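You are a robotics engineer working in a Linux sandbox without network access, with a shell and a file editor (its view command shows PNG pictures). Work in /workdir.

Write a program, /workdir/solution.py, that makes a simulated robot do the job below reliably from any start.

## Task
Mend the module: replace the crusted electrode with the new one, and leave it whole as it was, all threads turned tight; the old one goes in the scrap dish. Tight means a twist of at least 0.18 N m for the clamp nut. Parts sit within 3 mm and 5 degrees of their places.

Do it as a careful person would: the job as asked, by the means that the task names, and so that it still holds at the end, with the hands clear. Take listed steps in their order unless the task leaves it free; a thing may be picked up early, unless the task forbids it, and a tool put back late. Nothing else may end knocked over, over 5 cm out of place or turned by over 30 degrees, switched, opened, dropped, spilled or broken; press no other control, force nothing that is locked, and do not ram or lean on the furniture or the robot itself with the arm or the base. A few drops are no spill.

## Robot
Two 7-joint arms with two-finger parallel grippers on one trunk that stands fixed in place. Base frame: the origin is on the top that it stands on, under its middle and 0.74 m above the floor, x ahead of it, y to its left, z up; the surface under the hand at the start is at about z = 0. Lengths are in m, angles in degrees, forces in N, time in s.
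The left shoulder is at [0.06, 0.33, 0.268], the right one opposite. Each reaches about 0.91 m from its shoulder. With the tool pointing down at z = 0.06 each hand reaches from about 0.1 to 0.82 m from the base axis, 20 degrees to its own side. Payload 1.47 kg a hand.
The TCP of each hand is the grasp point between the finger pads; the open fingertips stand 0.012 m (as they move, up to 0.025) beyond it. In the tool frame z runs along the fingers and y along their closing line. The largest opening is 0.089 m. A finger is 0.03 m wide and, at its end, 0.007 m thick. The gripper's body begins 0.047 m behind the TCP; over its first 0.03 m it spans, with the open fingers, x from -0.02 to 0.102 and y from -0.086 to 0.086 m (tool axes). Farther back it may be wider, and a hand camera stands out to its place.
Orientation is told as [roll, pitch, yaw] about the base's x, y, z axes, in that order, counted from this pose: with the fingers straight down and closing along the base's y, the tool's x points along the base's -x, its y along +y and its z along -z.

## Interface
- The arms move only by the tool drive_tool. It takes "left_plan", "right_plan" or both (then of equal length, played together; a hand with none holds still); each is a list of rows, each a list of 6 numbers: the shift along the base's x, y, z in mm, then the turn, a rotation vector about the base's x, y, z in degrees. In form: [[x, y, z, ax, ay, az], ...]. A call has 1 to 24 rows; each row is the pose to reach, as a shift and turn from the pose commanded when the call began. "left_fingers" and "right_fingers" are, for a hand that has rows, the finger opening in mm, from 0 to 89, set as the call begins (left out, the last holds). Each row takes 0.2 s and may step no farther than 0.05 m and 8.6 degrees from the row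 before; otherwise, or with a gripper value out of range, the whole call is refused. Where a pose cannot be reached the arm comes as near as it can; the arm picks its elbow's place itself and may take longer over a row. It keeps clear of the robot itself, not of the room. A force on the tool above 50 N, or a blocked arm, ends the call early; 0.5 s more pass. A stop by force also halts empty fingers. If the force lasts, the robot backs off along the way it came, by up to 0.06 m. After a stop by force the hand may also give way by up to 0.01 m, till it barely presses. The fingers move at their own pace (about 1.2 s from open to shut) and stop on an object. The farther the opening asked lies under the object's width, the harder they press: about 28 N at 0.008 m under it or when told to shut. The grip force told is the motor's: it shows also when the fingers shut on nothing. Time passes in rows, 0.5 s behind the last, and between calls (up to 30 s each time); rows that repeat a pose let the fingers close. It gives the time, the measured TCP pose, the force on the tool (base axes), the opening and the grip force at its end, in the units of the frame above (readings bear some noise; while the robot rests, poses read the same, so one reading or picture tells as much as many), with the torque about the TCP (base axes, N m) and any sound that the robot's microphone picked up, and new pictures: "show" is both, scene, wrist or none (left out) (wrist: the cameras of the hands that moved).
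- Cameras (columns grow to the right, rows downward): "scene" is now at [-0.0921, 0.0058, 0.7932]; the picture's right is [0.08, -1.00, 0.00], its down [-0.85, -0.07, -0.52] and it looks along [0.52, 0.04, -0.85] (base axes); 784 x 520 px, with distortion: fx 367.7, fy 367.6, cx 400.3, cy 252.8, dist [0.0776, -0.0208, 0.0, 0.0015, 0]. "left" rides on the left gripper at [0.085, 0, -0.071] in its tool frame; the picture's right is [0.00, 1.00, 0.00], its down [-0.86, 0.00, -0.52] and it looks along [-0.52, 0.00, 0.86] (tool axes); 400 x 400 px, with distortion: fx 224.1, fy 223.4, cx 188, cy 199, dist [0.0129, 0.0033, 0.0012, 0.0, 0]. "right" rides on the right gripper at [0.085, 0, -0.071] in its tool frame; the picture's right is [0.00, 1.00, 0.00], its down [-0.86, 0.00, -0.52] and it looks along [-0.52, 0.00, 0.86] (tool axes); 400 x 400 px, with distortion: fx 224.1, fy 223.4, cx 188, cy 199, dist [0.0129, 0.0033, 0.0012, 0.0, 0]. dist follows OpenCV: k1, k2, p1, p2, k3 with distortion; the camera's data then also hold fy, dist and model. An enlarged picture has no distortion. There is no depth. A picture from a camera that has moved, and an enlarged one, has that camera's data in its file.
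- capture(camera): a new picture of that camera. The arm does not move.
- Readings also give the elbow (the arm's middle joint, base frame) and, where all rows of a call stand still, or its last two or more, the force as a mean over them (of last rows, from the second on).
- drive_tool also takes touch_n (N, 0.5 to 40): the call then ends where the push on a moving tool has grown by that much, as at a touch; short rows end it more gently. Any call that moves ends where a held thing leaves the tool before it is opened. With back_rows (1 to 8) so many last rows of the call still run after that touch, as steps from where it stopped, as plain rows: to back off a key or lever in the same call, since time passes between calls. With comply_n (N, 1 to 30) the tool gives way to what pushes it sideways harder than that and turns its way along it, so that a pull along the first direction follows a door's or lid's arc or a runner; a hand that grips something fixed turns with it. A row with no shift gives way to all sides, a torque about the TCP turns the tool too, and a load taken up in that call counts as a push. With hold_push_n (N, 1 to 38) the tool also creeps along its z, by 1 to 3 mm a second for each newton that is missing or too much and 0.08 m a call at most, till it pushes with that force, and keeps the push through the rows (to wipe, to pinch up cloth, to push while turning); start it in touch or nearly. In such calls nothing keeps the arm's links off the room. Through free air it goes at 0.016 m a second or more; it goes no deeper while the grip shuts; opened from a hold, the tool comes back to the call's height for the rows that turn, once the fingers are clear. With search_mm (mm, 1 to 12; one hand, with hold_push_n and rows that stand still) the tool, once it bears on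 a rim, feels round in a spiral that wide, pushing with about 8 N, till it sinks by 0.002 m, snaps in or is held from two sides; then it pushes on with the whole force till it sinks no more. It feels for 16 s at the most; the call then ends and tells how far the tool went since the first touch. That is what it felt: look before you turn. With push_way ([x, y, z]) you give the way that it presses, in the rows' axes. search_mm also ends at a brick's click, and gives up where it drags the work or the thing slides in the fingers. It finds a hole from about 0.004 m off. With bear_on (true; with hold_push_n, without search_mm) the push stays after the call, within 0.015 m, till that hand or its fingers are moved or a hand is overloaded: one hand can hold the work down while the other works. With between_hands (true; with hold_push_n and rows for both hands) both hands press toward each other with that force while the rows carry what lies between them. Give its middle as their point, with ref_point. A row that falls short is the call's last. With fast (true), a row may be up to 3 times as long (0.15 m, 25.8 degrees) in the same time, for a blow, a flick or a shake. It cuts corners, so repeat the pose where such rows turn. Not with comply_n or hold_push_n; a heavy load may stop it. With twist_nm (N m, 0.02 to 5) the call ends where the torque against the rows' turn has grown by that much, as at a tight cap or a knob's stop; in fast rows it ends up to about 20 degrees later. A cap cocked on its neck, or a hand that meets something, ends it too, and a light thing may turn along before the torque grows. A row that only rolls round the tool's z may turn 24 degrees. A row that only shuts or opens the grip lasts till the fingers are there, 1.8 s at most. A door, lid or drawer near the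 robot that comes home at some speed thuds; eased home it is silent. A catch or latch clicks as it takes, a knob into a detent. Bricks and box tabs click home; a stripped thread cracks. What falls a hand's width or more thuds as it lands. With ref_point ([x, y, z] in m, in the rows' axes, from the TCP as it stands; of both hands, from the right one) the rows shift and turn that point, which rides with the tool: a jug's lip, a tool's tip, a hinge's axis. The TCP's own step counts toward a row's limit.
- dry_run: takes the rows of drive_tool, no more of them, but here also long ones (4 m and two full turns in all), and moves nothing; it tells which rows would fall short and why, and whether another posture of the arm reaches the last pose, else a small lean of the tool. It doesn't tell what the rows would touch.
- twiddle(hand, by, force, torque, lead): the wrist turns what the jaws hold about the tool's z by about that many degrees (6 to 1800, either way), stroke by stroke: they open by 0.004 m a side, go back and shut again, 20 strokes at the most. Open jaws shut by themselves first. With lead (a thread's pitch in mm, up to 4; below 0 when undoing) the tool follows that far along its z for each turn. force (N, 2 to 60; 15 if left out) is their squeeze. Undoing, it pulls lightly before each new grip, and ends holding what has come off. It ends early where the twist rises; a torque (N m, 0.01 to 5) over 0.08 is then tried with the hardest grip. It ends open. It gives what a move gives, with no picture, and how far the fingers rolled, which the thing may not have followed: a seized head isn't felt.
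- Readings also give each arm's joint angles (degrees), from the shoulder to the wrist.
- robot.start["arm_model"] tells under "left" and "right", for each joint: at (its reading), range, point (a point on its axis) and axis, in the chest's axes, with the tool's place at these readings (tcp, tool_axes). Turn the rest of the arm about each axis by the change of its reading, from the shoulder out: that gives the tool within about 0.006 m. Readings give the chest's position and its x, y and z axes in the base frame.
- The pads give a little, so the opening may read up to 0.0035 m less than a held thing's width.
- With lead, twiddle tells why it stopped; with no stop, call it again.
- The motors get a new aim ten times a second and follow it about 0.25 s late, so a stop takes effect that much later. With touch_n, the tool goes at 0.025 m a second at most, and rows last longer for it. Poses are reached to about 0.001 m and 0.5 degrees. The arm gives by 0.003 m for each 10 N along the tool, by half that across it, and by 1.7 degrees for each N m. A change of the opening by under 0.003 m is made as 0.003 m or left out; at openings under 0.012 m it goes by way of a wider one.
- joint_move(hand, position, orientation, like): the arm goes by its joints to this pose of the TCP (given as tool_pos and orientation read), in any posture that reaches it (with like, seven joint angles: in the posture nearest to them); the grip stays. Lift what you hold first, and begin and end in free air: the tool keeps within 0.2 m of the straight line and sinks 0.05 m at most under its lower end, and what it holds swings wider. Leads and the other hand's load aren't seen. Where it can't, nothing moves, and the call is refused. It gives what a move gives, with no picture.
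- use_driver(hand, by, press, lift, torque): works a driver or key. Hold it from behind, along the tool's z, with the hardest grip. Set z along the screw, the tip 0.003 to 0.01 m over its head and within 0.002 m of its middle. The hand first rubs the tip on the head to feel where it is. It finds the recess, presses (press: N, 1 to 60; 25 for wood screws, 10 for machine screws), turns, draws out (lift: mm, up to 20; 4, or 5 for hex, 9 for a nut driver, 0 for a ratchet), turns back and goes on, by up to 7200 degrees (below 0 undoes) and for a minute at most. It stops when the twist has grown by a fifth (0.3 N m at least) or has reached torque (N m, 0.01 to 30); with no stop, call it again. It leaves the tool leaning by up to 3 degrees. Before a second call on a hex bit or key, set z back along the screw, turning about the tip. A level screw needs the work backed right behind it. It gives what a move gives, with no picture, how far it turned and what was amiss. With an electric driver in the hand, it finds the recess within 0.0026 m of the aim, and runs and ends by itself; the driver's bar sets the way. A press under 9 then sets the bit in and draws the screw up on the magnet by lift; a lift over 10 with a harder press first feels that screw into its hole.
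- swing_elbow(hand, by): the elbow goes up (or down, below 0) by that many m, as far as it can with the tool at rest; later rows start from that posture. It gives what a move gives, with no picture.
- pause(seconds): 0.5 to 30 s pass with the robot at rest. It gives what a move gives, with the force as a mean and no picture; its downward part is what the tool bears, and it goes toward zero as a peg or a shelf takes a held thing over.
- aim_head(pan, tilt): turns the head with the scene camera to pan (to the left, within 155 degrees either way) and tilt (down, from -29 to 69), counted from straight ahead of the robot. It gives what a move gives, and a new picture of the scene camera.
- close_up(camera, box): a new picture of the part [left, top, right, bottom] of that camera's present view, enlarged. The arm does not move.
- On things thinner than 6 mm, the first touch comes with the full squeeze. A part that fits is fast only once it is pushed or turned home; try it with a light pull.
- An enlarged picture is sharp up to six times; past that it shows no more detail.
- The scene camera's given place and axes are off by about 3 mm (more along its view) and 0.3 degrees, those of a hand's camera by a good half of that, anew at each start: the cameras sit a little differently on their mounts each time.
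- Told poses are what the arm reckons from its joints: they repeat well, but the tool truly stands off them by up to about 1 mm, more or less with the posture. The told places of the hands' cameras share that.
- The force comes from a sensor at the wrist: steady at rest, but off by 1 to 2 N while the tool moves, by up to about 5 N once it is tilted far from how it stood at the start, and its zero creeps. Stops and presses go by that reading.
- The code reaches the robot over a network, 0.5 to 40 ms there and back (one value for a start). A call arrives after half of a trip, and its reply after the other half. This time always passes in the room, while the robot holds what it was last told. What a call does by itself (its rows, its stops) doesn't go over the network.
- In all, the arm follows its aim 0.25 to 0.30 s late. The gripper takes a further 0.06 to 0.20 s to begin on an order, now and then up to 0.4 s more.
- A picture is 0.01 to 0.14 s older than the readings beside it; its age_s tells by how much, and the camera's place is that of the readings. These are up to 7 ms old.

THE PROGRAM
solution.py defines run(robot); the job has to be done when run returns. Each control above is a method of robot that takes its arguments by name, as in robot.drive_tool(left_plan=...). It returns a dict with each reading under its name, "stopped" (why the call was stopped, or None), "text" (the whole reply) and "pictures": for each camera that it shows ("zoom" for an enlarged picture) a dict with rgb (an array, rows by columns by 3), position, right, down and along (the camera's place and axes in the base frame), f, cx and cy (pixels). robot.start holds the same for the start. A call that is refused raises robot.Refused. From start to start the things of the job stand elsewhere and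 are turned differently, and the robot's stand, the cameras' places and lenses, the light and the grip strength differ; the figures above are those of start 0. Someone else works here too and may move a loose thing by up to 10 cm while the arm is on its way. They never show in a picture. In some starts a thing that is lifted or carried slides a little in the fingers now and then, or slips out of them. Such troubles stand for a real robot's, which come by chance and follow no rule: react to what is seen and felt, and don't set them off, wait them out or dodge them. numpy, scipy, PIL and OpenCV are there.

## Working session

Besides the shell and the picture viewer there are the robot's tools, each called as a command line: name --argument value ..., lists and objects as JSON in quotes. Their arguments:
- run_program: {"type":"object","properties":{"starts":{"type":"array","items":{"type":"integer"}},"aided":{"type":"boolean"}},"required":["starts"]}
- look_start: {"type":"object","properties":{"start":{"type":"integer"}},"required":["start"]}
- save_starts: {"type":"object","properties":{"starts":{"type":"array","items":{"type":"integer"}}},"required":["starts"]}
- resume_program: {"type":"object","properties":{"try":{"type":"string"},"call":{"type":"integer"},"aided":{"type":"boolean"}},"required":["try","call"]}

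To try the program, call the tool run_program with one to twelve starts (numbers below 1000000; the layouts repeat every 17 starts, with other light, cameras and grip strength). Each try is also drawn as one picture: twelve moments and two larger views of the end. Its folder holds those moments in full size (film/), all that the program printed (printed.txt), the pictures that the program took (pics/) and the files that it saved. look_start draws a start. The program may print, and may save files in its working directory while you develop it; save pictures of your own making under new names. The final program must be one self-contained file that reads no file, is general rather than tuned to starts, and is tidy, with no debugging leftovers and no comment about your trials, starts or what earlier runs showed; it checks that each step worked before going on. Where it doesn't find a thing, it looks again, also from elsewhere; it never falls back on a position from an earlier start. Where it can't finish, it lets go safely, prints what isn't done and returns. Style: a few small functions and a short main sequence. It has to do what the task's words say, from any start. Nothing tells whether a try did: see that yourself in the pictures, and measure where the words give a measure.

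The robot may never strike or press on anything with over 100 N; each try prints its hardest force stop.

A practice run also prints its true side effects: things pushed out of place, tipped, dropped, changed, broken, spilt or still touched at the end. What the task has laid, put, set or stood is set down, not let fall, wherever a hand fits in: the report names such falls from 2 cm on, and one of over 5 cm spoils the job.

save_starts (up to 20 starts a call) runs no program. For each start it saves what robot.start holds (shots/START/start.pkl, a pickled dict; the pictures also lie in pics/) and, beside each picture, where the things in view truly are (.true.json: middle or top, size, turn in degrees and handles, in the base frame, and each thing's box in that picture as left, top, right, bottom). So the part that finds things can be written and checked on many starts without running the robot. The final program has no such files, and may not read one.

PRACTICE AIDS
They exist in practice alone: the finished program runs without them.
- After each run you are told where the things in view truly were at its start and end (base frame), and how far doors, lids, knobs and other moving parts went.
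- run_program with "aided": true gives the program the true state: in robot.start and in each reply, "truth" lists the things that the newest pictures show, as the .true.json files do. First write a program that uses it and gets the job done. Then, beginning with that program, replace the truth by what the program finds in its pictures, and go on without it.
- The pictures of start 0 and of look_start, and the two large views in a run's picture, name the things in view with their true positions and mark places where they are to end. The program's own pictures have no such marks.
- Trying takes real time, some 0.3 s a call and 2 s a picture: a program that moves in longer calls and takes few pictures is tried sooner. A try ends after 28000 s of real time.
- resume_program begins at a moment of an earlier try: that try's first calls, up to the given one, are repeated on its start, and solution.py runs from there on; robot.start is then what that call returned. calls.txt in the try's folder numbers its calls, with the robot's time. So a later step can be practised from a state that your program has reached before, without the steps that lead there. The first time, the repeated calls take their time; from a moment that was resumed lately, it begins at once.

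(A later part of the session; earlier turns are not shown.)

```bash
cd /workdir && cat src/c_arm.py src/d_plan.py
```

```text
# ---------------------------------------------------------------- arms

# Balls around the hand in its own frame: its body with the camera and the linkages, and its fingers.
PALM = np.array([[0, 0, -0.15, 0.053], [0, 0, -0.1, 0.053], [0.06, 0, -0.115, 0.035], [0.04, 0, -0.08, 0.034],
                 [0.078, 0.03, -0.076, 0.03], [0.078, -0.03, -0.076, 0.03],
                 [0, 0.055, -0.072, 0.032], [0, -0.055, -0.072, 0.032]])
FINGERS = np.array([[0, 0.035, -0.024, 0.024], [0, -0.035, -0.024, 0.024],
                    [0, 0.022, 0.006, 0.018], [0, -0.022, 0.006, 0.018]])
FINGERTIP = 0.025  # beyond the TCP
CLEAR_Z = 0.175  # a hand or its load is clear of all loose parts above this height


def hand_outlines(gap):
    """What the fingers and the gripper's body cover in the hand camera's picture, in the tool's frame."""
    tip, side = FINGERTIP - 0.013 * (gap / 0.089) ** 2, gap / 2 - 0.001
    finger = np.array([[-0.016, side, -0.06], [-0.016, side, tip], [0.016, side, tip], [0.016, side + 0.009, tip],
                       [0.016, side + 0.015, tip - 0.036], [0.021, side + 0.022, tip - 0.04], [0.021, 0.08, -0.06]])
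    return [finger, finger * [1, -1, 1], box(0.056, 0.16, -0.048, -0.048)[[0, 2, 6, 4]]]


class Arm:
    """One arm: its readings, its kinematics and its plain moves."""

    def __init__(self, robot, side, readings):
        self.robot, self.side, self.readings = robot, side, readings
        model = readings["arm_model"][side]
        chest = frame(readings["chest position"], np.array(readings["chest axes"]).T)
        self.zero, self.limits = np.array(model["at"]), np.array(model["range"])
        self.points, self.axes = apply(chest, model["point"]), np.array(model["axis"]) @ chest[:3, :3].T
        self.tool = chest @ frame(model["tcp"], Rotation.from_matrix(np.array(model["tool_axes"]).T).as_matrix())
        self.shoulder = at(*self.linkage(np.zeros(7))[0][1])
        outward = np.sign(self.shoulder[1, 3])
        self.home = at(0.36, 0.3 * outward, 0.45, -90 * outward) @ DOWN
        self.correction = np.eye(4)  # of the hand camera's told place
        self.load, self.hold = None, None  # the part in the fingers, and its pose in the tool's frame
        self.heard = ""  # the last sound that its moves made
        self.mishaps = []  # tool poses that it failed to reach
        self.rest = self.solve(self.home)
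        self.at_home = np.r_[self.body(self.rest), [[*self.shoulder[:2, 3], z, 0.08] for z in (0.2, 0.27)]]

    def read(self, name):
        return np.array(self.readings[f"{self.side}_{name}"])

    @property
    def pose(self):
        turn = Rotation.from_euler("xyz", self.read("orientation"), degrees=True).as_matrix()
        return frame(self.read("tool_pos"), turn) @ DOWN

    @property
    def joints(self):
        return self.read("joint angles")

    @property
    def is_low(self):
        return bottom_of(self.hand(self.pose)) < CLEAR_Z - 0.005

    def linkage(self, joints):
        """The joints' places and axes and the tool's pose at some joint angles."""
        turns = Rotation.from_rotvec(self.axes * np.radians(joints - self.zero)[:, None]).as_matrix()
        link, points, axes = np.eye(4), [], []
        for point, axis, turn in zip(self.points, self.axes, turns):
            points.append(apply(link, point))
            axes.append(link[:3, :3] @ axis)
            link = link @ frame(point - turn @ point, turn)
        return np.array(points), np.array(axes), link @ self.tool

    def solve(self, goal, start=None):
        """Joint angles for a tool pose, or None: with the elbow up, or as rows lead there from a posture."""
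        x, y = (goal - self.shoulder)[:2, 3]
        bearing, sense = np.degrees(np.arctan2(y, x)), np.sign(self.axes[0, 2])
        bend, roll = np.clip(215 - 220 * np.hypot(x, y), 50, 165), wrap(yaw_of(goal) - bearing - 180)
        joints = np.array([sense * bearing, 115 - bend, 0, bend, 0, 65, -sense * roll]) if start is None else start
        for _ in range(25):
            points, axes, tool = self.linkage(joints)
            error = difference(tool, goal) * np.repeat([1, np.radians(0.3)], 3)
            if np.linalg.norm(error) < 1e-4:
                return joints if self.slack(joints) > 2 else None
            jacobian = np.r_[np.cross(axes, tool[:3, 3] - points).T, 0.3 * axes.T]
            jacobian[:, 2] *= start is not None
            step = np.degrees(jacobian.T @ np.linalg.solve(jacobian @ jacobian.T + 1e-5 * np.eye(6), error))
            joints = joints + step / max(1, np.abs(step).max() / 20)
        return None

    def slack(self, joints):
        """Degrees left to the nearest joint stop or to the outstretched elbow."""
        return min((joints - self.limits[:, 0]).min(), (self.limits[:, 1] - joints).min(), joints[3] - 32)

    def within_reach(self, goal):
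        """The goal, drawn toward the middle of the arm's reach as far as is needed."""
        distance = apart(goal, self.shoulder)
        way = (goal - self.shoulder)[:2, 3] / distance * np.sign(0.42 - distance)
        for shift in np.arange(0, 0.3, 0.015):
            for yaw in (0, 12, -12):
                pose = at(*way * shift) @ goal @ at(yaw=yaw)
                if self.solve(pose) is not None:
                    return pose
        raise Setback(f"the {self.side} arm cannot get there")

    def hand(self, tool):
        """Balls around the hand and what it holds, at a tool pose."""
        load = moved(self.hold, self.load.shape) if self.load else np.zeros((0, 4))
        return moved(tool, np.r_[PALM, FINGERS, load])

    def body(self, joints):
        """Ten balls around the arm from the upper arm on, followed by those around the hand."""
        points, axes, tool = self.linkage(joints)
        forearm = axes[4] * ((points[3] - points[5]) @ axes[4])
        links = [[*(points[1] + points[2]) / 2, 0.062], [*points[2], 0.065], [*points[3], 0.075]]
        links += [[*points[5] + share * forearm, 0.055] for share in (0.8, 0.6, 0.4, 0.2, 0)]
        links += [[*tool[:3, 3] - back * tool[:3, 2], 0.05] for back in (0.2, 0.25)]
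        return np.r_[links, self.hand(tool)]

    def call(self, control, **arguments):
        """Use a control; gives why it stopped early, if it did."""
        try:
            reply = getattr(self.robot, control)(**arguments)
        except self.robot.Refused as refusal:
            raise Blocked(f"{control} was refused: {refusal}") from None
        self.readings.update(reply)
        self.heard = reply.get("heard") or self.heard
        reply.get("heard") and log("  sound", self.heard)  # DEV
        if self.load and self.read("finger_gap") < self.load.width(self.hold) - 0.006:
            part, self.load = self.load, None
            part.pose, part.lost = self.pose @ self.hold, True
            after_slip(self, part, reply)  # DEV
            raise Setback(f"the {part.name} slipped out of the fingers")
        return reply["stopped"]

    def drive(self, rows, **options):
        """Rows of shifts (m) and rotation vectors (degrees) from the pose last commanded."""
        plan = (np.reshape(rows, (-1, 6)) * np.repeat([1000, 1], 3)).tolist()
        return self.call("drive_tool", **{f"{self.side}_plan": plan}, **options)

    def shift(self, change, step=0.02, turn=8, **options):
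        count = int(min(24, max(np.linalg.norm(change[:3]) / step, np.linalg.norm(change[3:]) / turn) + 1))
        return self.drive(np.outer(np.arange(1, count + 1) / count, change), **options)

    def move(self, goal, step=0.02, **options):
        return self.shift(difference(self.pose, goal), step, **options)

    def lift(self, height, step=0.02, **options):
        return self.shift([0, 0, height, 0, 0, 0], step, **options)

    def spin(self, angle, rise=0.0, **options):
        return self.shift([0, 0, rise, 0, 0, angle], turn=23, **options)

    def follow(self, poses):
        """Go smoothly and gently through some poses."""
        path = []
        for start, end in zip([self.pose] + poses, poses):
            leg = difference(start, end)
            count = int(max(np.linalg.norm(leg[:3]) / 0.012, np.linalg.norm(leg[3:]) / 6)) + 1
            path += [displaced(start, leg * (step + 1) / count) for step in range(count)]
        for stretch in np.array_split(path, len(path) // 24 + 1):
            if self.drive([difference(self.pose, pose) for pose in stretch]) or not matches(self.pose, stretch[-1], 0.005, 3):
                raise Blocked(f"the {self.side} arm fell short")

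    def settle(self, goal):
        """Trim the last fraction of a millimetre, in free air."""
        for _ in range(3):
            error = difference(self.pose, goal)
            log("   settle", change(goal, self.pose))  # DEV
            if np.linalg.norm(error[:2]) < 0.0004 and abs(error[2]) < 0.0008 and np.linalg.norm(error[3:]) < 0.4:
                break
            self.shift(0.6 * error)

    def fingers(self, opening):
        self.drive(np.zeros(6), **{f"{self.side}_fingers": 1000 * opening})

    def swing(self, joints):
        """Go to a posture by the joints; with a load in short, gentle stages."""
        path = [self.linkage(between)[2][:3, 3] for between in np.linspace(self.joints, joints, 6)]
        stages = int(np.linalg.norm(np.diff(path, axis=0), axis=1).sum() / (0.12 if self.load else 0.45)) + 1
        for stage in np.linspace(self.joints, joints, stages + 1)[1:]:
            goal = self.linkage(stage)[2]
            angles = Rotation.from_matrix((goal @ DOWN)[:3, :3]).as_euler("xyz", degrees=True)
            stopped = self.call("joint_move", hand=self.side, position=goal[:3, 3].tolist(),
                                orientation=angles.tolist(), like=stage.tolist())
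            if stopped or np.linalg.norm(difference(self.pose, goal)[:3]) > 0.01:
                raise Blocked(f"the {self.side} arm fell short: {stopped}")

    def look(self):
        reply = self.robot.capture(camera=self.side)
        self.readings["truth"] = reply.get("truth")  # DEV
        return View(reply["pictures"][self.side], self.correction, self.pose, hand_outlines(self.read("finger_gap")))


# ---------------------------------------------------------------- the bench, and planning on it

TRUNK = np.array([[-0.01, 0, z, 0.055 if z < 0.1 else 0.04] for z in np.arange(0.03, 0.6, 0.04)])
ROOMY = 0.03  # a clearance past which more does not matter
HEADROOM = 0.014  # under what is carried
MOST_LEAN = 62  # of the tool


class Bench:
    """The robot's arms and all that is known of the things before them."""

    def __init__(self, robot):
        self.robot, self.readings = robot, dict(robot.start)
        self.arms = [Arm(robot, side, self.readings) for side in ("left", "right")]
        self.module, self.cover, self.bar, self.dish = make_module(), make_cover(), make_bar(), make_dish()
        self.nuts = [make_nut(x) for x in STUDS]
        self.old = make_electrode("crusted electrode", -0.028, RED, BROWN)
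        self.new = make_electrode("new electrode", -0.028, RED, seated=False)
        self.others = [make_electrode("electrode", x, cap) for x, cap in ((-0.056, YELLOW), (0, GREEN), (0.028, BLUE))]
        self.leaflet = make_leaflet()
        self.parts = [self.module, self.dish, self.leaflet, self.cover, *self.nuts, self.bar, self.old, self.new]
        bases = [[*arm.shoulder[:2, 3], z, 0.068] for arm in self.arms for z in (0.03, 0.08, 0.13)]
        self.stands = np.r_[TRUNK, bases]
        self.map, self.worker = None, None

    def other(self, arm):
        return self.arms[1 - self.arms.index(arm)]

    def pose_of(self, part):
        return self.module.pose @ part.seat if part.seated else part.pose

    def anchor(self, part):
        """What has to be found to know where a part is."""
        return self.module if part.seated else part

    def marks_of(self, part):
        """What a camera sees of a part; of the module, also of what shows of the parts in it."""
        if part is not self.module:
            return part.marks
        shown = [inner for inner in (self.cover, *self.nuts) if inner.seated]
        if len(shown) < 2:
            shown += [self.bar] if self.bar.seated else self.others
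        return part.marks + [(apply(inner.seat, inner.marks[0][0]), inner.marks[0][1]) for inner in shown]

    def things(self, ignore=()):
        """Balls that fill the things on the bench. What is in the module is ignored with it."""
        ignore = [*ignore, *(arm.load for arm in self.arms)]
        present = [part for part in self.parts
                   if self.anchor(part).pose is not None and part not in ignore and self.anchor(part) not in ignore]
        return np.concatenate([np.zeros((0, 4))] + [moved(self.pose_of(part), part.shape) for part in present])

    def obstacles(self, arm, ignore=()):
        return np.r_[self.things(ignore), self.stands, self.other(arm).at_home]

    def clearance(self, arm, joints, obstacles):
        body = arm.body(joints)
        to_things = (cdist(body[:, :3], obstacles[:, :3]) - obstacles[:, 3]).min(1)
        gaps = np.minimum(to_things, self.map.to_wall(body) if self.map else 1) - body[:, 3]
        return min(gaps.min(), 3 * bottom_of(body[:10 + len(PALM)]), ROOMY)

    def ease(self, arm, joints, obstacles):
        """How good a posture is: its clearance, less if the joints are near their ends."""
        return -1.0 if joints is None else min(self.clearance(arm, joints, obstacles), 0.002 * arm.slack(joints))


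def hover(arm, pose):
    """A pose over the given one at which the hand and its load are clear of the loose parts."""
    return arm.within_reach(at(z=max(0, CLEAR_Z - bottom_of(arm.hand(pose)))) @ pose)


def rise(arm):
    """Draw the hand up, straight at first, until it is clear of the loose parts."""
    if arm.is_low:
        arm.lift(0.025, 0.008)
        arm.move(hover(arm, arm.pose), 0.015)


def risk_of(bench, arm, postures, obstacles):
    """How near an arm comes to things on its way through some postures: 0 if all is roomy, over 5 at a touch."""
    gaps = np.array([bench.clearance(arm, joints, obstacles) for start, end in zip(postures, postures[1:])
                     for joints in np.linspace(start, end, int(np.abs(end - start).max() / 6) + 4)[1:]])
    return ((1 - gaps / ROOMY) ** 3).mean() + 5 * max(0, 1 - gaps.min() / 0.015) ** 2


def plan_route(bench, arm, goal):
    """The risk and the postures of a way to a pose: straight, else higher up, else with a detour."""
    def consider(postures, effort):
        routes.append((risk_of(bench, arm, postures, obstacles) + effort, postures))
        return min(routes, key=lambda route: route[0])

    obstacles, end, routes = bench.obstacles(arm), arm.solve(goal), []
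    risk, route = consider([arm.joints, end], 0)
    for tried, height in enumerate((0.26, 0.32, 0.38, 0.44, 0.5), 1):
        if risk > 0.05 * tried:
            ups = [at(z=height - pose[2, 3]) @ pose for pose in (arm.pose, goal) if pose[2, 3] < height - 0.01]
            risk, route = consider([arm.joints, *(arm.solve(arm.within_reach(up)) for up in ups), end], 0.03 * tried)
    for swerve in np.random.default_rng(len(arm.mishaps)).normal(0, 25, (80, 7)):
        leg = np.abs(np.diff(route, axis=0)).sum(1).argmax() + 1
        via = (route[leg - 1] + route[leg]) / 2 + swerve
        if risk > 6 and arm.slack(via) > 5:
            risk, route = consider([*route[:leg], via, *route[leg:]], 0.5 * len(route))
    len(routes) > 1 and log("travel", arm.side, [round(r, 2) for r, _ in routes[:6]], len(routes), round(risk, 2), len(route))  # DEV
    return risk, route


def travel(bench, arm, goal):
    """Go through free air to a pose, with the other arm out of the way."""
    other = bench.other(arm)
    if apart(other.pose, other.home) > 0.01 and goal is not arm.home:
        travel(bench, other, other.home)
    risk, route = plan_route(bench, arm, goal)
    try:
        if risk > 25 and goal is not arm.home:
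            raise Blocked(f"the {arm.side} arm finds no clear way")
        for joints in route[1:]:
            arm.swing(joints)
    except Blocked:
        arm.mishaps.append(goal)
        raise


def rise_needed(shape, obstacles):
    """How far some balls have to rise to pass over the bench and the obstacles."""
    over = (shape[:, 3:] + obstacles[:, 3] + HEADROOM) ** 2 - cdist(shape[:, :2], obstacles[:, :2], "sqeuclidean")
    rises = (obstacles[:, 2] + np.sqrt(np.abs(over)) - shape[:, 2:3])[over > 0]
    return rises.max(initial=HEADROOM - bottom_of(shape))


def low_way(bench, arm, goal):
    """Tool poses that lead to just over a goal, low over what is on the way; None if the arm cannot follow them."""
    obstacles, joints, end = bench.obstacles(arm), arm.joints, arm.solve(goal)
    if end is None:
        return None
    count = int(max(np.abs(end - joints).max() / 4, apart(arm.pose, goal) / 0.008)) + 2
    track = [arm.pose] + [arm.linkage(between)[2] for between in np.linspace(joints, end, count)[1:]]
    heights = [pose[2, 3] + rise_needed(arm.hand(pose), obstacles[obstacles[:, 2] < 0.3]) for pose in track]
    way = [at(z=height - pose[2, 3]) @ pose for pose, height in zip(track, ndimage.maximum_filter1d(heights, 3))]
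    for pose in way:
        joints = arm.solve(pose, joints)
        if bench.ease(arm, joints, obstacles) < 0.006:
            return None
    return None if arm.solve(goal, joints) is None else way


def carry(bench, arm, goal):
    """Take what the hand holds to a point over a tool pose, and no higher than is needed."""
    way = low_way(bench, arm, goal)
    log("carry", arm.load.name, way and "%d up to %.3f, ends %.3f over" % (len(way), max(p[2, 3] for p in way), way[-1][2, 3] - goal[2, 3]))  # DEV
    if way:
        with suppress(Blocked):
            return arm.follow(way)
        log("carry blocked", arm.readings["stopped"], arm.joints, arm.readings["text"][:300])  # DEV
    rise(arm)
    travel(bench, arm, hover(arm, goal))


def clear_of(tool, floor):
    """A tool pose, raised until the fingertips are clear of a level floor."""
    return at(z=max(0, floor - apply(tool, box(0.03, 0.04, FINGERTIP, FINGERTIP))[:, 2].min())) @ tool


def grips(part, pose=at(), any_way=False):
    """Tool poses at which the fingers can take a part at a pose: from over its top, or in any way."""
    yaws = range(0, 360, 30 if part.round else 90 if any_way else 180)
    pitches = [0, 180] + [sign * pitch for sign in (1, -1) for pitch in (20, 33, 45, 60, 90, 120, 135, 150)]
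    skews = (0, 15, -15) if any_way and "electrode" in part.name and tilt_of(pose) < 1 and pose[2, 3] < 0.01 else (0,)
    tools = []
    for yaw, pitch, skew in product(yaws, pitches if any_way else [0], skews):
        grip = at(*part.knob.mean(0), yaw + skew, pitch) @ DOWN @ at(z=0.015 - FINGERTIP)
        tool = clear_of(pose @ clear_of(grip, part.knob[:, 2].min()), 0.001)
        if tilt_of(tool @ DOWN) < MOST_LEAN and abs(tool[2, 1]) < 0.45 and part.width(np.linalg.inv(grip)) < 0.06:
            tools.append(tool)
    return tools


def hold_of(part, pose, tool):
    """How a part at a pose comes to lie in the tool's frame when the fingers shut on it."""
    hold = np.linalg.inv(tool) @ pose
    across, middle = hold[1, :3] * [1, 1, 0], apply(hold, part.knob.mean(0))
    turn = np.cross(hold[:3, :3] @ (across if part.round else across.round()), [0, 1, 0])
    return frame(middle * [1, 0, 1], Rotation.from_rotvec(turn).as_matrix()) @ at(*-middle) @ hold


def landing(part, hold):
    """The most upright pose, on the origin, in which a part can be set down from a hold."""
    held = DOWN @ hold
    lean = np.degrees(np.arctan2(held[0, 2], held[2, 2]))
    rests = [part.resting(at(yaw=-yaw_of(held)) @ at(pitch=tilt - lean) @ held) for tilt in (0, 90, -90, 180)]
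    tools = [rest @ np.linalg.inv(hold) for rest in rests]
    return rests[np.argmax([tilt_of(tool @ DOWN) < MOST_LEAN + 3 and bottom_of(moved(tool, PALM)) > 0.005 for tool in tools])]


def ease_at(bench, arm, pose, obstacles):
    """How well an arm can come down to a tool pose; less where it has failed before."""
    joints = arm.solve(pose)
    ease = bench.ease(arm, joints, obstacles)
    if ease > -0.02:
        try:
            above = arm.solve(hover(arm, pose))
        except Setback:
            return -1.0
        ease = min(ease, *(bench.clearance(arm, between, obstacles) for between in (above, (above + joints) / 2)),
                   *(0.01 + bench.clearance(arm, between, TRUNK) / 2 for between in np.linspace(above, arm.rest, 7)[1:4]))
    return ease - 0.012 * sum(matches(pose, failed, 0.2, 25) and apart(pose, failed) < 0.06 for failed in arm.mishaps)


def best_pose(bench, arm, poses, ignore, drawbacks=0):
    """Of some tool poses, the easiest for an arm (the least turn decides among equals), and its ease."""
    obstacles = bench.obstacles(arm, ignore)
    eases = np.array([ease_at(bench, arm, pose, obstacles) for pose in poses]) - drawbacks
    turns = np.array([abs(wrap(yaw_of(pose) - yaw_of(arm.pose))) for pose in poses])
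    best = np.argmax(eases - 1e-5 * turns)
    return poses[best], eases[best]


def best_grip(bench, arm, part, any_way=False):
    """The best tool pose for taking a part, and its ease: one that leans little and suits what comes next."""
    pose, seat = bench.pose_of(part), bench.module.pose @ part.seat
    tools = grips(part, pose, any_way)
    if not tools:
        raise Setback(f"the {part.name} lies so that it cannot be taken")
    holds = [hold_of(part, pose, tool) for tool in tools]
    drawbacks = 1e-4 * np.array([tilt_of(tool @ DOWN) + 2 * np.linalg.norm(difference(pose, tool @ hold)[3:])
                                 + 3 * tilt_of(landing(part, hold)) for tool, hold in zip(tools, holds)])
    if part in (bench.cover, bench.bar) and not any_way:
        obstacles = bench.obstacles(arm, [part, bench.module])
        drawbacks -= [min(0.015, ease_at(bench, arm, seat @ np.linalg.inv(hold), obstacles)) for hold in holds]
    in_module = apart(pose, seat) < 0.015 and pose[2, 3] > 0.03
    return best_pose(bench, arm, tools, [part, bench.module] if in_module else [part], drawbacks - drawbacks.min())


def stroke_range(bench, arm, place):
    """Tool yaws (low, middle, high) through which the hand can turn at a place; it sets out from the middle."""
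    obstacles = bench.obstacles(arm, [bench.module])

    def farthest(middle, step, least):
        joints, reached = None, middle
        for yaw in middle + step * np.arange(14):
            joints = arm.solve(at(*place[:3, 3], yaw) @ DOWN, joints)
            if bench.ease(arm, joints, obstacles) < least:
                break
            reached = yaw
        return reached

    x, y = (place - arm.shoulder)[:2, 3]
    for least in (0.018, 0.01, 0.003):
        ranges = [(farthest(middle, -10, least), middle, farthest(middle, 10, least))
                  for middle in np.degrees(np.arctan2(y, x)) + 180 + np.array([0, 50, -50, 100, -100])]
        widest = max(ranges, key=lambda yaws: round(yaws[2] - yaws[0]))
        if widest[2] - widest[0] > 100:
            break
    return widest


def ease_in_dish(bench, arm):
    return best_pose(bench, arm, grips(bench.old, bench.dish.pose) + grips(bench.old, bench.dish.pose @ at(yaw=90)), [bench.dish])[1]


def dish_arm(bench):
    return max(bench.arms, key=lambda arm: ease_in_dish(bench, arm) + 0.025 * (arm is bench.worker))


def over_dish(bench, arm, hold):
    """The best tool pose for standing what is held in the dish."""
    spots = [at(x, 0, 0.004, yaw) for x in (0, 0.012, -0.012) for yaw in range(0, 360, 45)]
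    return best_pose(bench, arm, [bench.dish.pose @ spot @ np.linalg.inv(hold) for spot in spots], [bench.dish])[0]


def merit(bench, arm):
    """How well an arm is placed for the work on the module, and for the ways to and from it."""
    work = min(best_grip(bench, arm, part)[1] for part in (bench.cover, *bench.nuts))
    if work < 0.005:
        return work - 1
    strokes = [np.ptp(stroke_range(bench, arm, grips(nut, bench.pose_of(nut))[0])) for nut in bench.nuts]
    errands = sum(ease > 0.008 for ease in (best_grip(bench, arm, bench.new)[1], ease_in_dish(bench, arm)))
    _, way = free_place(bench, arm, arm, bench.cover, np.linalg.inv(grips(bench.cover)[0]))
    return min(work, 0.02) + 5e-5 * min(strokes) + 0.004 * errands - 0.025 * way


def free_place(bench, arm, taker, part, hold):
    """A bare place where an arm can set a part down and the taker can have it again, and the cost of going there."""
    points = level_grid(arm.shoulder[:2, 3], 0.66, 0.02).reshape(-1, 3)
    points = points[(bench.map.read(bench.map.bare, points) > 0.02) & (points[:, 0] > 0.05)]
    yaws, rest = np.repeat(np.arange(0, 360, 20), len(points)), landing(part, hold)
    points, tool = np.tile(points, (18, 1)), rest @ np.linalg.inv(hold)
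    length, width, height = np.ptp(apply(rest, part.corners), axis=0)
    along = np.c_[np.cos(np.radians(yaws)), np.sin(np.radians(yaws)), 0 * yaws]
    spine = points + np.linspace(-0.5, 0.5, 7)[:, None, None] * (length - width) * along
    things, elbow_room = bench.things()[:, :3], apply(bench.pose_of(bench.new), disc(1.7 * height, 0))
    bare, inland, spare = (bench.map.read(layer, spine).min(0) - width / 2 for layer in (
        bench.map.bare, bench.map.inland, bench.map.distance_to(np.r_[things, elbow_room])))
    way, turn = np.linspace(points, bench.module.pose[:3, 3], 12), np.abs(wrap(yaws + yaw_of(tool) - yaw_of(arm.pose)))
    behind = bench.map.read(bench.map.distance_to(things[things[:, 2] > CLEAR_Z]), way).min(0) < 0.04
    cost = np.linalg.norm(way[0] - way[-1], axis=1) + 4e-4 * turn + 0.3 * behind + np.maximum(0.2 - inland, 0)
    order, obstacles = np.argsort(cost), bench.obstacles(arm)
    for care, limit in ((1, 0.35), (0.7, 0.5), (0.7, np.inf), (0.4, np.inf)):
        fits = (cost < limit) & (bare > care * 0.03) & (spare > care * (0.05 + 0.5 * height))
        for index in order[fits[order]]:
            spot = at(*points[index], yaws[index])
            if (all(0.22 + 0.1 * care < apart(spot, each.shoulder) < 0.68 for each in (arm, taker))
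                    and ease_at(bench, arm, spot @ tool, obstacles) > care * 0.028
                    and best_pose(bench, taker, grips(part, spot), [part])[1] > care * 0.028):
                return spot @ rest, cost[index]
    raise Setback(f"there is no room to set the {part.name} down")
```

```bash
cd /workdir && sed -n 1,310p src/e_job.py
```

```text
# ---------------------------------------------------------------- finding things

SURE, FAIR, LIKELY = 0.8, 0.55, 0.45  # shares of an outline that must be found


def aim_head(bench, pan):
    return View(bench.robot.aim_head(pan=pan, tilt=62)["pictures"]["scene"])


def sightings(bench, views, part, rests, centre, radius):
    """Where a part may be, as (share, pose) with the best first, leaving out the places of the other things."""
    taken, distinct = bench.things([part]), []
    hits = [hit for view, rest in product(views, rests) for hit in find(view, bench.marks_of(part), rest, centre, radius)]
    for share, pose in sorted(hits, key=lambda hit: -hit[0]):
        gaps = (cdist(apply(pose, part.shape[:, :3]), taken[:, :3]) - taken[:, 3]).min(1, initial=1)
        foreign = bench.map and part.seat is not None and bench.map.read(bench.map.foreign, pose[:3, 3])
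        if share > LIKELY and np.mean(gaps < 0.004) < 0.3 and not foreign and not any(
                matches(pose, other, 0.004, 10) or part.round and np.abs(pose - other)[:, 2:].max() < 0.004
                for _, other in distinct):
            distinct.append((share, pose))
    return distinct


def sweep(bench, part, ways, views=()):
    """Sightings of a part on the whole bench: in the views given, then with the head and the hands turned."""
    def best_in(batch):
        hits = sightings(bench, batch, part, [part.resting(way) for way in ways], [*BenchMap.CENTRE, 0], 0.68)
        log("sweep", part.name, ["%.2f %.3f %.3f" % (s, *p[:2, 3]) for s, p in hits[:6]])  # DEV
        return hits[:4]

    yield from best_in(views)
    for pan in (0, 45, -45, 100, -100):
        for arm in bench.arms:
            travel(bench, arm, arm.within_reach(at(z=-0.04) @ arm.home @ at(yaw=pan)))
        yield from best_in([aim_head(bench, pan), *(arm.look() for arm in bench.arms)])
    raise Setback(f"the {part.name} is nowhere to be seen")


def relocate(part, pose):
    """Note a part's new pose; all parts look alike from both ends, so it keeps its direction."""
    part.pose = pose @ at(yaw=180 * (pose[:3, 0] @ part.pose[:3, 0] < 0))


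def lose(part, why):
    """Note that a part has to be looked for; gives the setback to raise."""
    part.lost = True
    return Setback(f"the {part.name} {why}")


def locate(bench, arm, part, least=LIKELY):
    """Find a part again with the hand's camera, as someone may have moved it; gives the view if it shows it."""
    view, part = arm.look(), bench.anchor(part)
    pose, (share,), _ = fit([view], bench.marks_of(part), part.pose, mount=MOUNT * (arm is not bench.worker))
    log("locate", part.name, round(share, 2), change(part.pose, pose), against_truth(part, pose))  # DEV
    if share < SURE:
        hits = sightings(bench, [view], part, [at(*-part.pose[:2, 3]) @ part.pose], [*part.pose[:2, 3], 0], 0.13)
        if hits and hits[0][0] > max(share + 0.15, FAIR):
            share, pose = hits[0]
            log("   sighted", round(share, 2), change(part.pose, pose), against_truth(part, pose))  # DEV
    if share < least:
        return None
    relocate(part, pose)
    return view


def look_over(bench, arm, part, choose):
    """Hover over the tool pose that `choose` gives for a part, until the part is seen to stay put."""
    part = bench.anchor(part)
    for _ in range(5):
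        before, goal = part.pose, choose()
        travel(bench, arm, hover(arm, goal))
        view = locate(bench, arm, part)
        if view is None:
            break
        if matches(before, part.pose, 0.02, 20):
            return view, part.pose @ np.linalg.inv(before) @ goal
    raise lose(part, "is not where it was")


def look_at_module(bench):
    """Find the module with the worker's hand crosswise over it."""
    arm, spots = bench.worker, [at(z=0.19, yaw=yaw) @ DOWN @ at(-0.075) for yaw in (90, 270)]
    return look_over(bench, arm, bench.module, lambda: best_pose(
        bench, arm, [hover(arm, bench.module.pose @ spot) for spot in spots], [bench.module])[0])[0]


def look_round(bench, arm, place):
    """Four views of a place from over it, with the wrist turned different ways."""
    low, _, high = stroke_range(bench, arm, at(*place[:2, 3], 0.205))
    views = []
    for z, yaw in zip((0.26, 0.205, 0.26, 0.205), np.linspace(low, high, 4)):
        pose = at(*place[:2, 3], z, yaw) @ DOWN
        options = [arm.within_reach(at(z=more) @ pose) for more in (0, 0.08, 0.16)]
        travel(bench, arm, best_pose(bench, arm, options, [], np.array([0, 0.015, 0.016]))[0])
        views.append(arm.look())
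    return views


def inspect(bench, part, place):
    """Look round a place for a part that may lie there in any way; True if it is found."""
    arm = min(bench.arms, key=lambda each: apart(each.shoulder, place) - 0.25 * (each is bench.worker))
    views, module, rests = look_round(bench, arm, place), bench.module.pose, [part.resting(way) for way in part.ways]

    def judge(guess, freedom, doubt):
        pose, shares, _ = fit(views, bench.marks_of(part), guess, freedom, spans=WIDE)
        return np.sort(shares)[1:].mean() - doubt, pose

    hits, verdicts = sightings(bench, views, part, rests, [*place[:2, 3], 0], 0.25)[:8], []
    near_seat = part.seat is not None and apart(place, module) < 0.22
    if near_seat:
        hits += [hit for z in (0.045, 0.1) for hit in sightings(bench, views, part, rests, [*module[:2, 3], z], 0.13)[:5]]
        verdicts += [judge(at(*place[:2, 3], z, yaw_of(place)), TUMBLED, 0.1) for z in np.arange(0.045, place[2, 3], 0.01)]
        verdicts += [judge(module @ part.seat, ON_BENCH, -0.05)]
    verdicts += [judge(pose, ON_BENCH, 0) for _, pose in hits]
    verdicts += [judge(pose, TUMBLED, 0.1) for _, pose in hits if part.seat is not None]
    score, pose = max(verdicts, key=lambda verdict: verdict[0], default=(0, None))
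    show_verdicts(part, verdicts, views)  # DEV
    if score > LIKELY:
        part.pose = bench.pose_of(part)
        part.seated = near_seat and tilt_of(pose) < 4 and matches(pose, module @ part.seat, 0.003, 360)
        relocate(part, pose)
    return score > LIKELY


def recover(bench, part):
    """Find a lost part: near where it was, or else wherever something looks like it."""
    tried, leads = [bench.pose_of(part)], sweep(bench, part, part.ways)
    while not inspect(bench, part, tried[-1]):
        tried.append(next(pose for _, pose in leads if all(apart(pose, place) > 0.08 for place in tried)))


def survey(bench):
    """Raise the hands out of the way, find everything and choose the arm for the work."""
    def spot(part, least):
        part.pose = next(pose for share, pose in sweep(bench, part, [UPRIGHT], views) if share > least)

    for arm in bench.arms:
        arm.lift(0.43 - arm.pose[2, 3], 0.04)
    for arm in bench.arms:
        arm.swing(arm.rest)
    views = [aim_head(bench, 0), *(arm.look() for arm in bench.arms)]
    spot(bench.module, 0.65)
    bench.leaflet.pose = find_leaflet(views[0], bench.module.pose[:3, 3])
    spot(bench.dish, 0.5)
    spot(bench.new, 0.73)
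    known = np.concatenate([bench.things(), bench.stands[bench.stands[:, 2] < 0.3], *(arm.at_home for arm in bench.arms)])
    bench.map = BenchMap(views[0], known, [bench.module.pose, bench.dish.pose, at(0.13, 0.13), at(0.13, -0.13)])
    bench.worker = max(bench.arms, key=lambda arm: merit(bench, arm))
    log("worker", bench.worker.side, np.round(bench.map.walls, 2).tolist())  # DEV


def calibrate(bench):
    """Learn how the worker's camera really sits, from several views of the module."""
    arm, module = bench.worker, bench.module
    views = look_round(bench, arm, module.pose)
    pose, shares, correction = fit(views, bench.marks_of(module), module.pose, mount=MOUNT, spans=WIDE)
    log("calibrate", shares.round(2), change(np.eye(4), correction), against_truth(module, pose))  # DEV
    if shares.mean() < FAIR or shares.min() < 0.3:
        raise lose(module, "is not seen alike from all sides")
    module.pose, arm.correction = pose, arm.correction @ correction


def find_direction(bench):
    """The open module's ends differ only by the colours of the electrodes."""
    view, module = look_at_module(bench), bench.module
    shares = [fit([view], bench.marks_of(module), module.pose @ at(yaw=yaw))[1][0] for yaw in (0, 180)]
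    log("direction", np.round(shares, 2))  # DEV
    if shares[1] > shares[0]:
        for electrode in (bench.old, bench.new, *bench.others):
            electrode.seat = at(-2 * electrode.seat[0, 3]) @ electrode.seat
    confirm(bench, bench.old, view)


def confirm(bench, part, view):
    """Make sure that a view shows a part where it is thought to be."""
    pose, (share,), _ = max((fit([view], marks, bench.pose_of(part)) for marks in (part.marks[:1], part.marks)),
                            key=lambda result: result[1][0])
    log("confirm", part.name, round(share, 2), change(bench.pose_of(part), pose))  # DEV
    if share < LIKELY or apart(pose, bench.pose_of(part)) > 0.005:
        raise lose(part, "is not in its place")


def is_scrapped(bench):
    """Look into the dish; True if the crusted electrode's red cap shows there."""
    arm, hold = dish_arm(bench), np.linalg.inv(grips(bench.old)[0])
    view, _ = look_over(bench, arm, bench.dish, lambda: over_dish(bench, arm, hold))
    rgb = view.sample(view.project(apply(bench.dish.pose, level_grid((0, 0), 0.04, 0.001, 0.025))))
    log("red in dish", np.mean(rgb @ RED > 0.6 * rgb.mean(2)))  # DEV
    if np.mean(rgb @ RED > 0.6 * rgb.mean(2)) < 0.008:
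        return False
    bench.old.pose = bench.dish.pose
    return True


# ---------------------------------------------------------------- taking and placing

def lower_to(arm, goal):
    """Go to a pose among things, slowly enough to stop at a touch."""
    if arm.move(goal, 0.005, touch_n=6) or not matches(arm.pose, goal, 0.004, 5):
        arm.mishaps.append(goal)
        raise Setback(f"the {arm.side} hand touched something on its way down")


def close_on(arm, part, squeeze=0.012):
    """Shut the fingers on a part and make sure that it is between them."""
    hold = np.linalg.inv(arm.pose) @ part.pose
    width = part.width(hold)
    askew = width if part.round else np.ptp(apply(hold, part.knob)[:, 1])
    arm.fingers(width - squeeze)
    log("gap", part.name, arm.read("finger_gap"), arm.read("grasp_force"), arm.read("contact_force"))  # DEV
    if not width - 0.0035 < arm.read("finger_gap") < askew + 0.002:
        raise Setback(f"the fingers missed the {part.name}")


def see_hold(arm, freedom=SLIDING):
    """Note how the held part lies in the fingers."""
    spans = WIDE if freedom is SLIDING else WIDE[3:]
    pose, (share,), _ = fit([arm.look()], arm.load.marks, arm.pose @ arm.hold, freedom, spans=spans)
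    log("hold", arm.load.name, round(share, 2), change(arm.hold, np.linalg.inv(arm.pose) @ pose), held(arm))  # DEV
    hold = np.linalg.inv(arm.pose) @ pose
    if share > 0.3 and abs(apply(hold, arm.load.knob.mean(0))[1]) < 0.002:
        arm.hold = hold


def back_off(arm):
    arm.fingers(min(0.089, arm.read("finger_gap") + 0.012))
    rise(arm)


def let_go(arm, place):
    arm.load.pose, arm.load = place, None
    back_off(arm)


def push(arm):
    """The force with which the hand bears down; below 0 for a pull."""
    return arm.read("contact_force")[2]


def pick_up(arm, part):
    """With the fingers shut on a part: see how it lies in them, and draw it off its place."""
    arm.load, arm.hold = part, hold_of(part, part.pose, arm.pose)
    see_hold(arm, ON_BENCH)
    height = 0.026 if part.seated else 0.008
    arm.lift(height, 0.004)
    log("lifted", arm.read("contact_force"))  # DEV
    if push(arm) < -9:
        arm.lift(-height, 0.004)
        let_go(arm, part.pose)
        raise lose(part, "does not come off")
    part.seated = part.lost = False


def take(bench, arm, part, any_way=False):
    _, tool = look_over(bench, arm, part, lambda: best_grip(bench, arm, part, any_way)[0])
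    grip, back = np.linalg.inv(bench.pose_of(part)) @ tool, at(z=-0.04)
    log("take", part.name, arm.side, "lean %.0f tilt %.0f" % (tilt_of(tool @ DOWN), tilt_of(bench.pose_of(part))))  # DEV
    if ease_at(bench, arm, tool, bench.obstacles(arm, [part, bench.module])) < -0.02:
        raise lose(part, "is out of reach")
    arm.fingers(part.width(np.linalg.inv(grip)) + 0.03)
    lower_to(arm, tool @ back)
    if not locate(bench, arm, part) or apart(tool, bench.pose_of(part) @ grip) > 0.015:
        raise Setback(f"the {part.name} has moved")
    part.pose = bench.pose_of(part)
    arm.move(part.pose @ grip @ back)
    lower_to(arm, part.pose @ grip)
    arm.settle(part.pose @ grip)
    close_on(arm, part)
    pick_up(arm, part)


def set_down(bench, arm, place):
    """Carry what the hand holds to a place, lower it until it stands, and let go."""
    goal = place @ np.linalg.inv(arm.hold)
    carry(bench, arm, goal)
    arm.move(at(z=0.012) @ goal, 0.005, touch_n=4)
    touched = arm.move(at(z=-0.008) @ goal, 0.002, touch_n=3)
    log("set_down", arm.load.name, bool(touched), change(goal, arm.pose), place[:3, 3].round(3), round(tilt_of(place)))  # DEV
    if not touched or arm.pose[2, 3] > goal[2, 3] + 0.018:
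        bench.map.rule_out(place)
        raise Setback(f"the {arm.load.name} finds no rest there")
    let_go(arm, place)


def park(bench, arm, taker):
    set_down(bench, arm, free_place(bench, arm, taker, arm.load, arm.hold)[0])


def relay(bench, part, taker):
    """Move a part, with the hand that can best take it, to a free place where the taker can have it."""
    if part.seated:
        arm = bench.worker
        (unscrew if part.round else take)(bench, arm, part)
    else:
        arm = max(bench.arms, key=lambda each: best_grip(bench, each, part, True)[1] + 0.003 * (each is taker))
        take(bench, arm, part, any_way=True)
    park(bench, arm, taker)


def make_handy(bench, arm, part):
    """See to it that a part stands upright where an arm can easily take it from above."""
    for _ in range(4):
        if arm is bench.worker if part.seated else tilt_of(part.pose) < 5 and best_grip(bench, arm, part)[1] > 0.008:
            return
        relay(bench, part, arm)
    raise Setback(f"the {part.name} cannot be stood within reach")


def rock(arm, radius):
    """Press lightly while circling and swaying, so that a held part finds its way in."""
```

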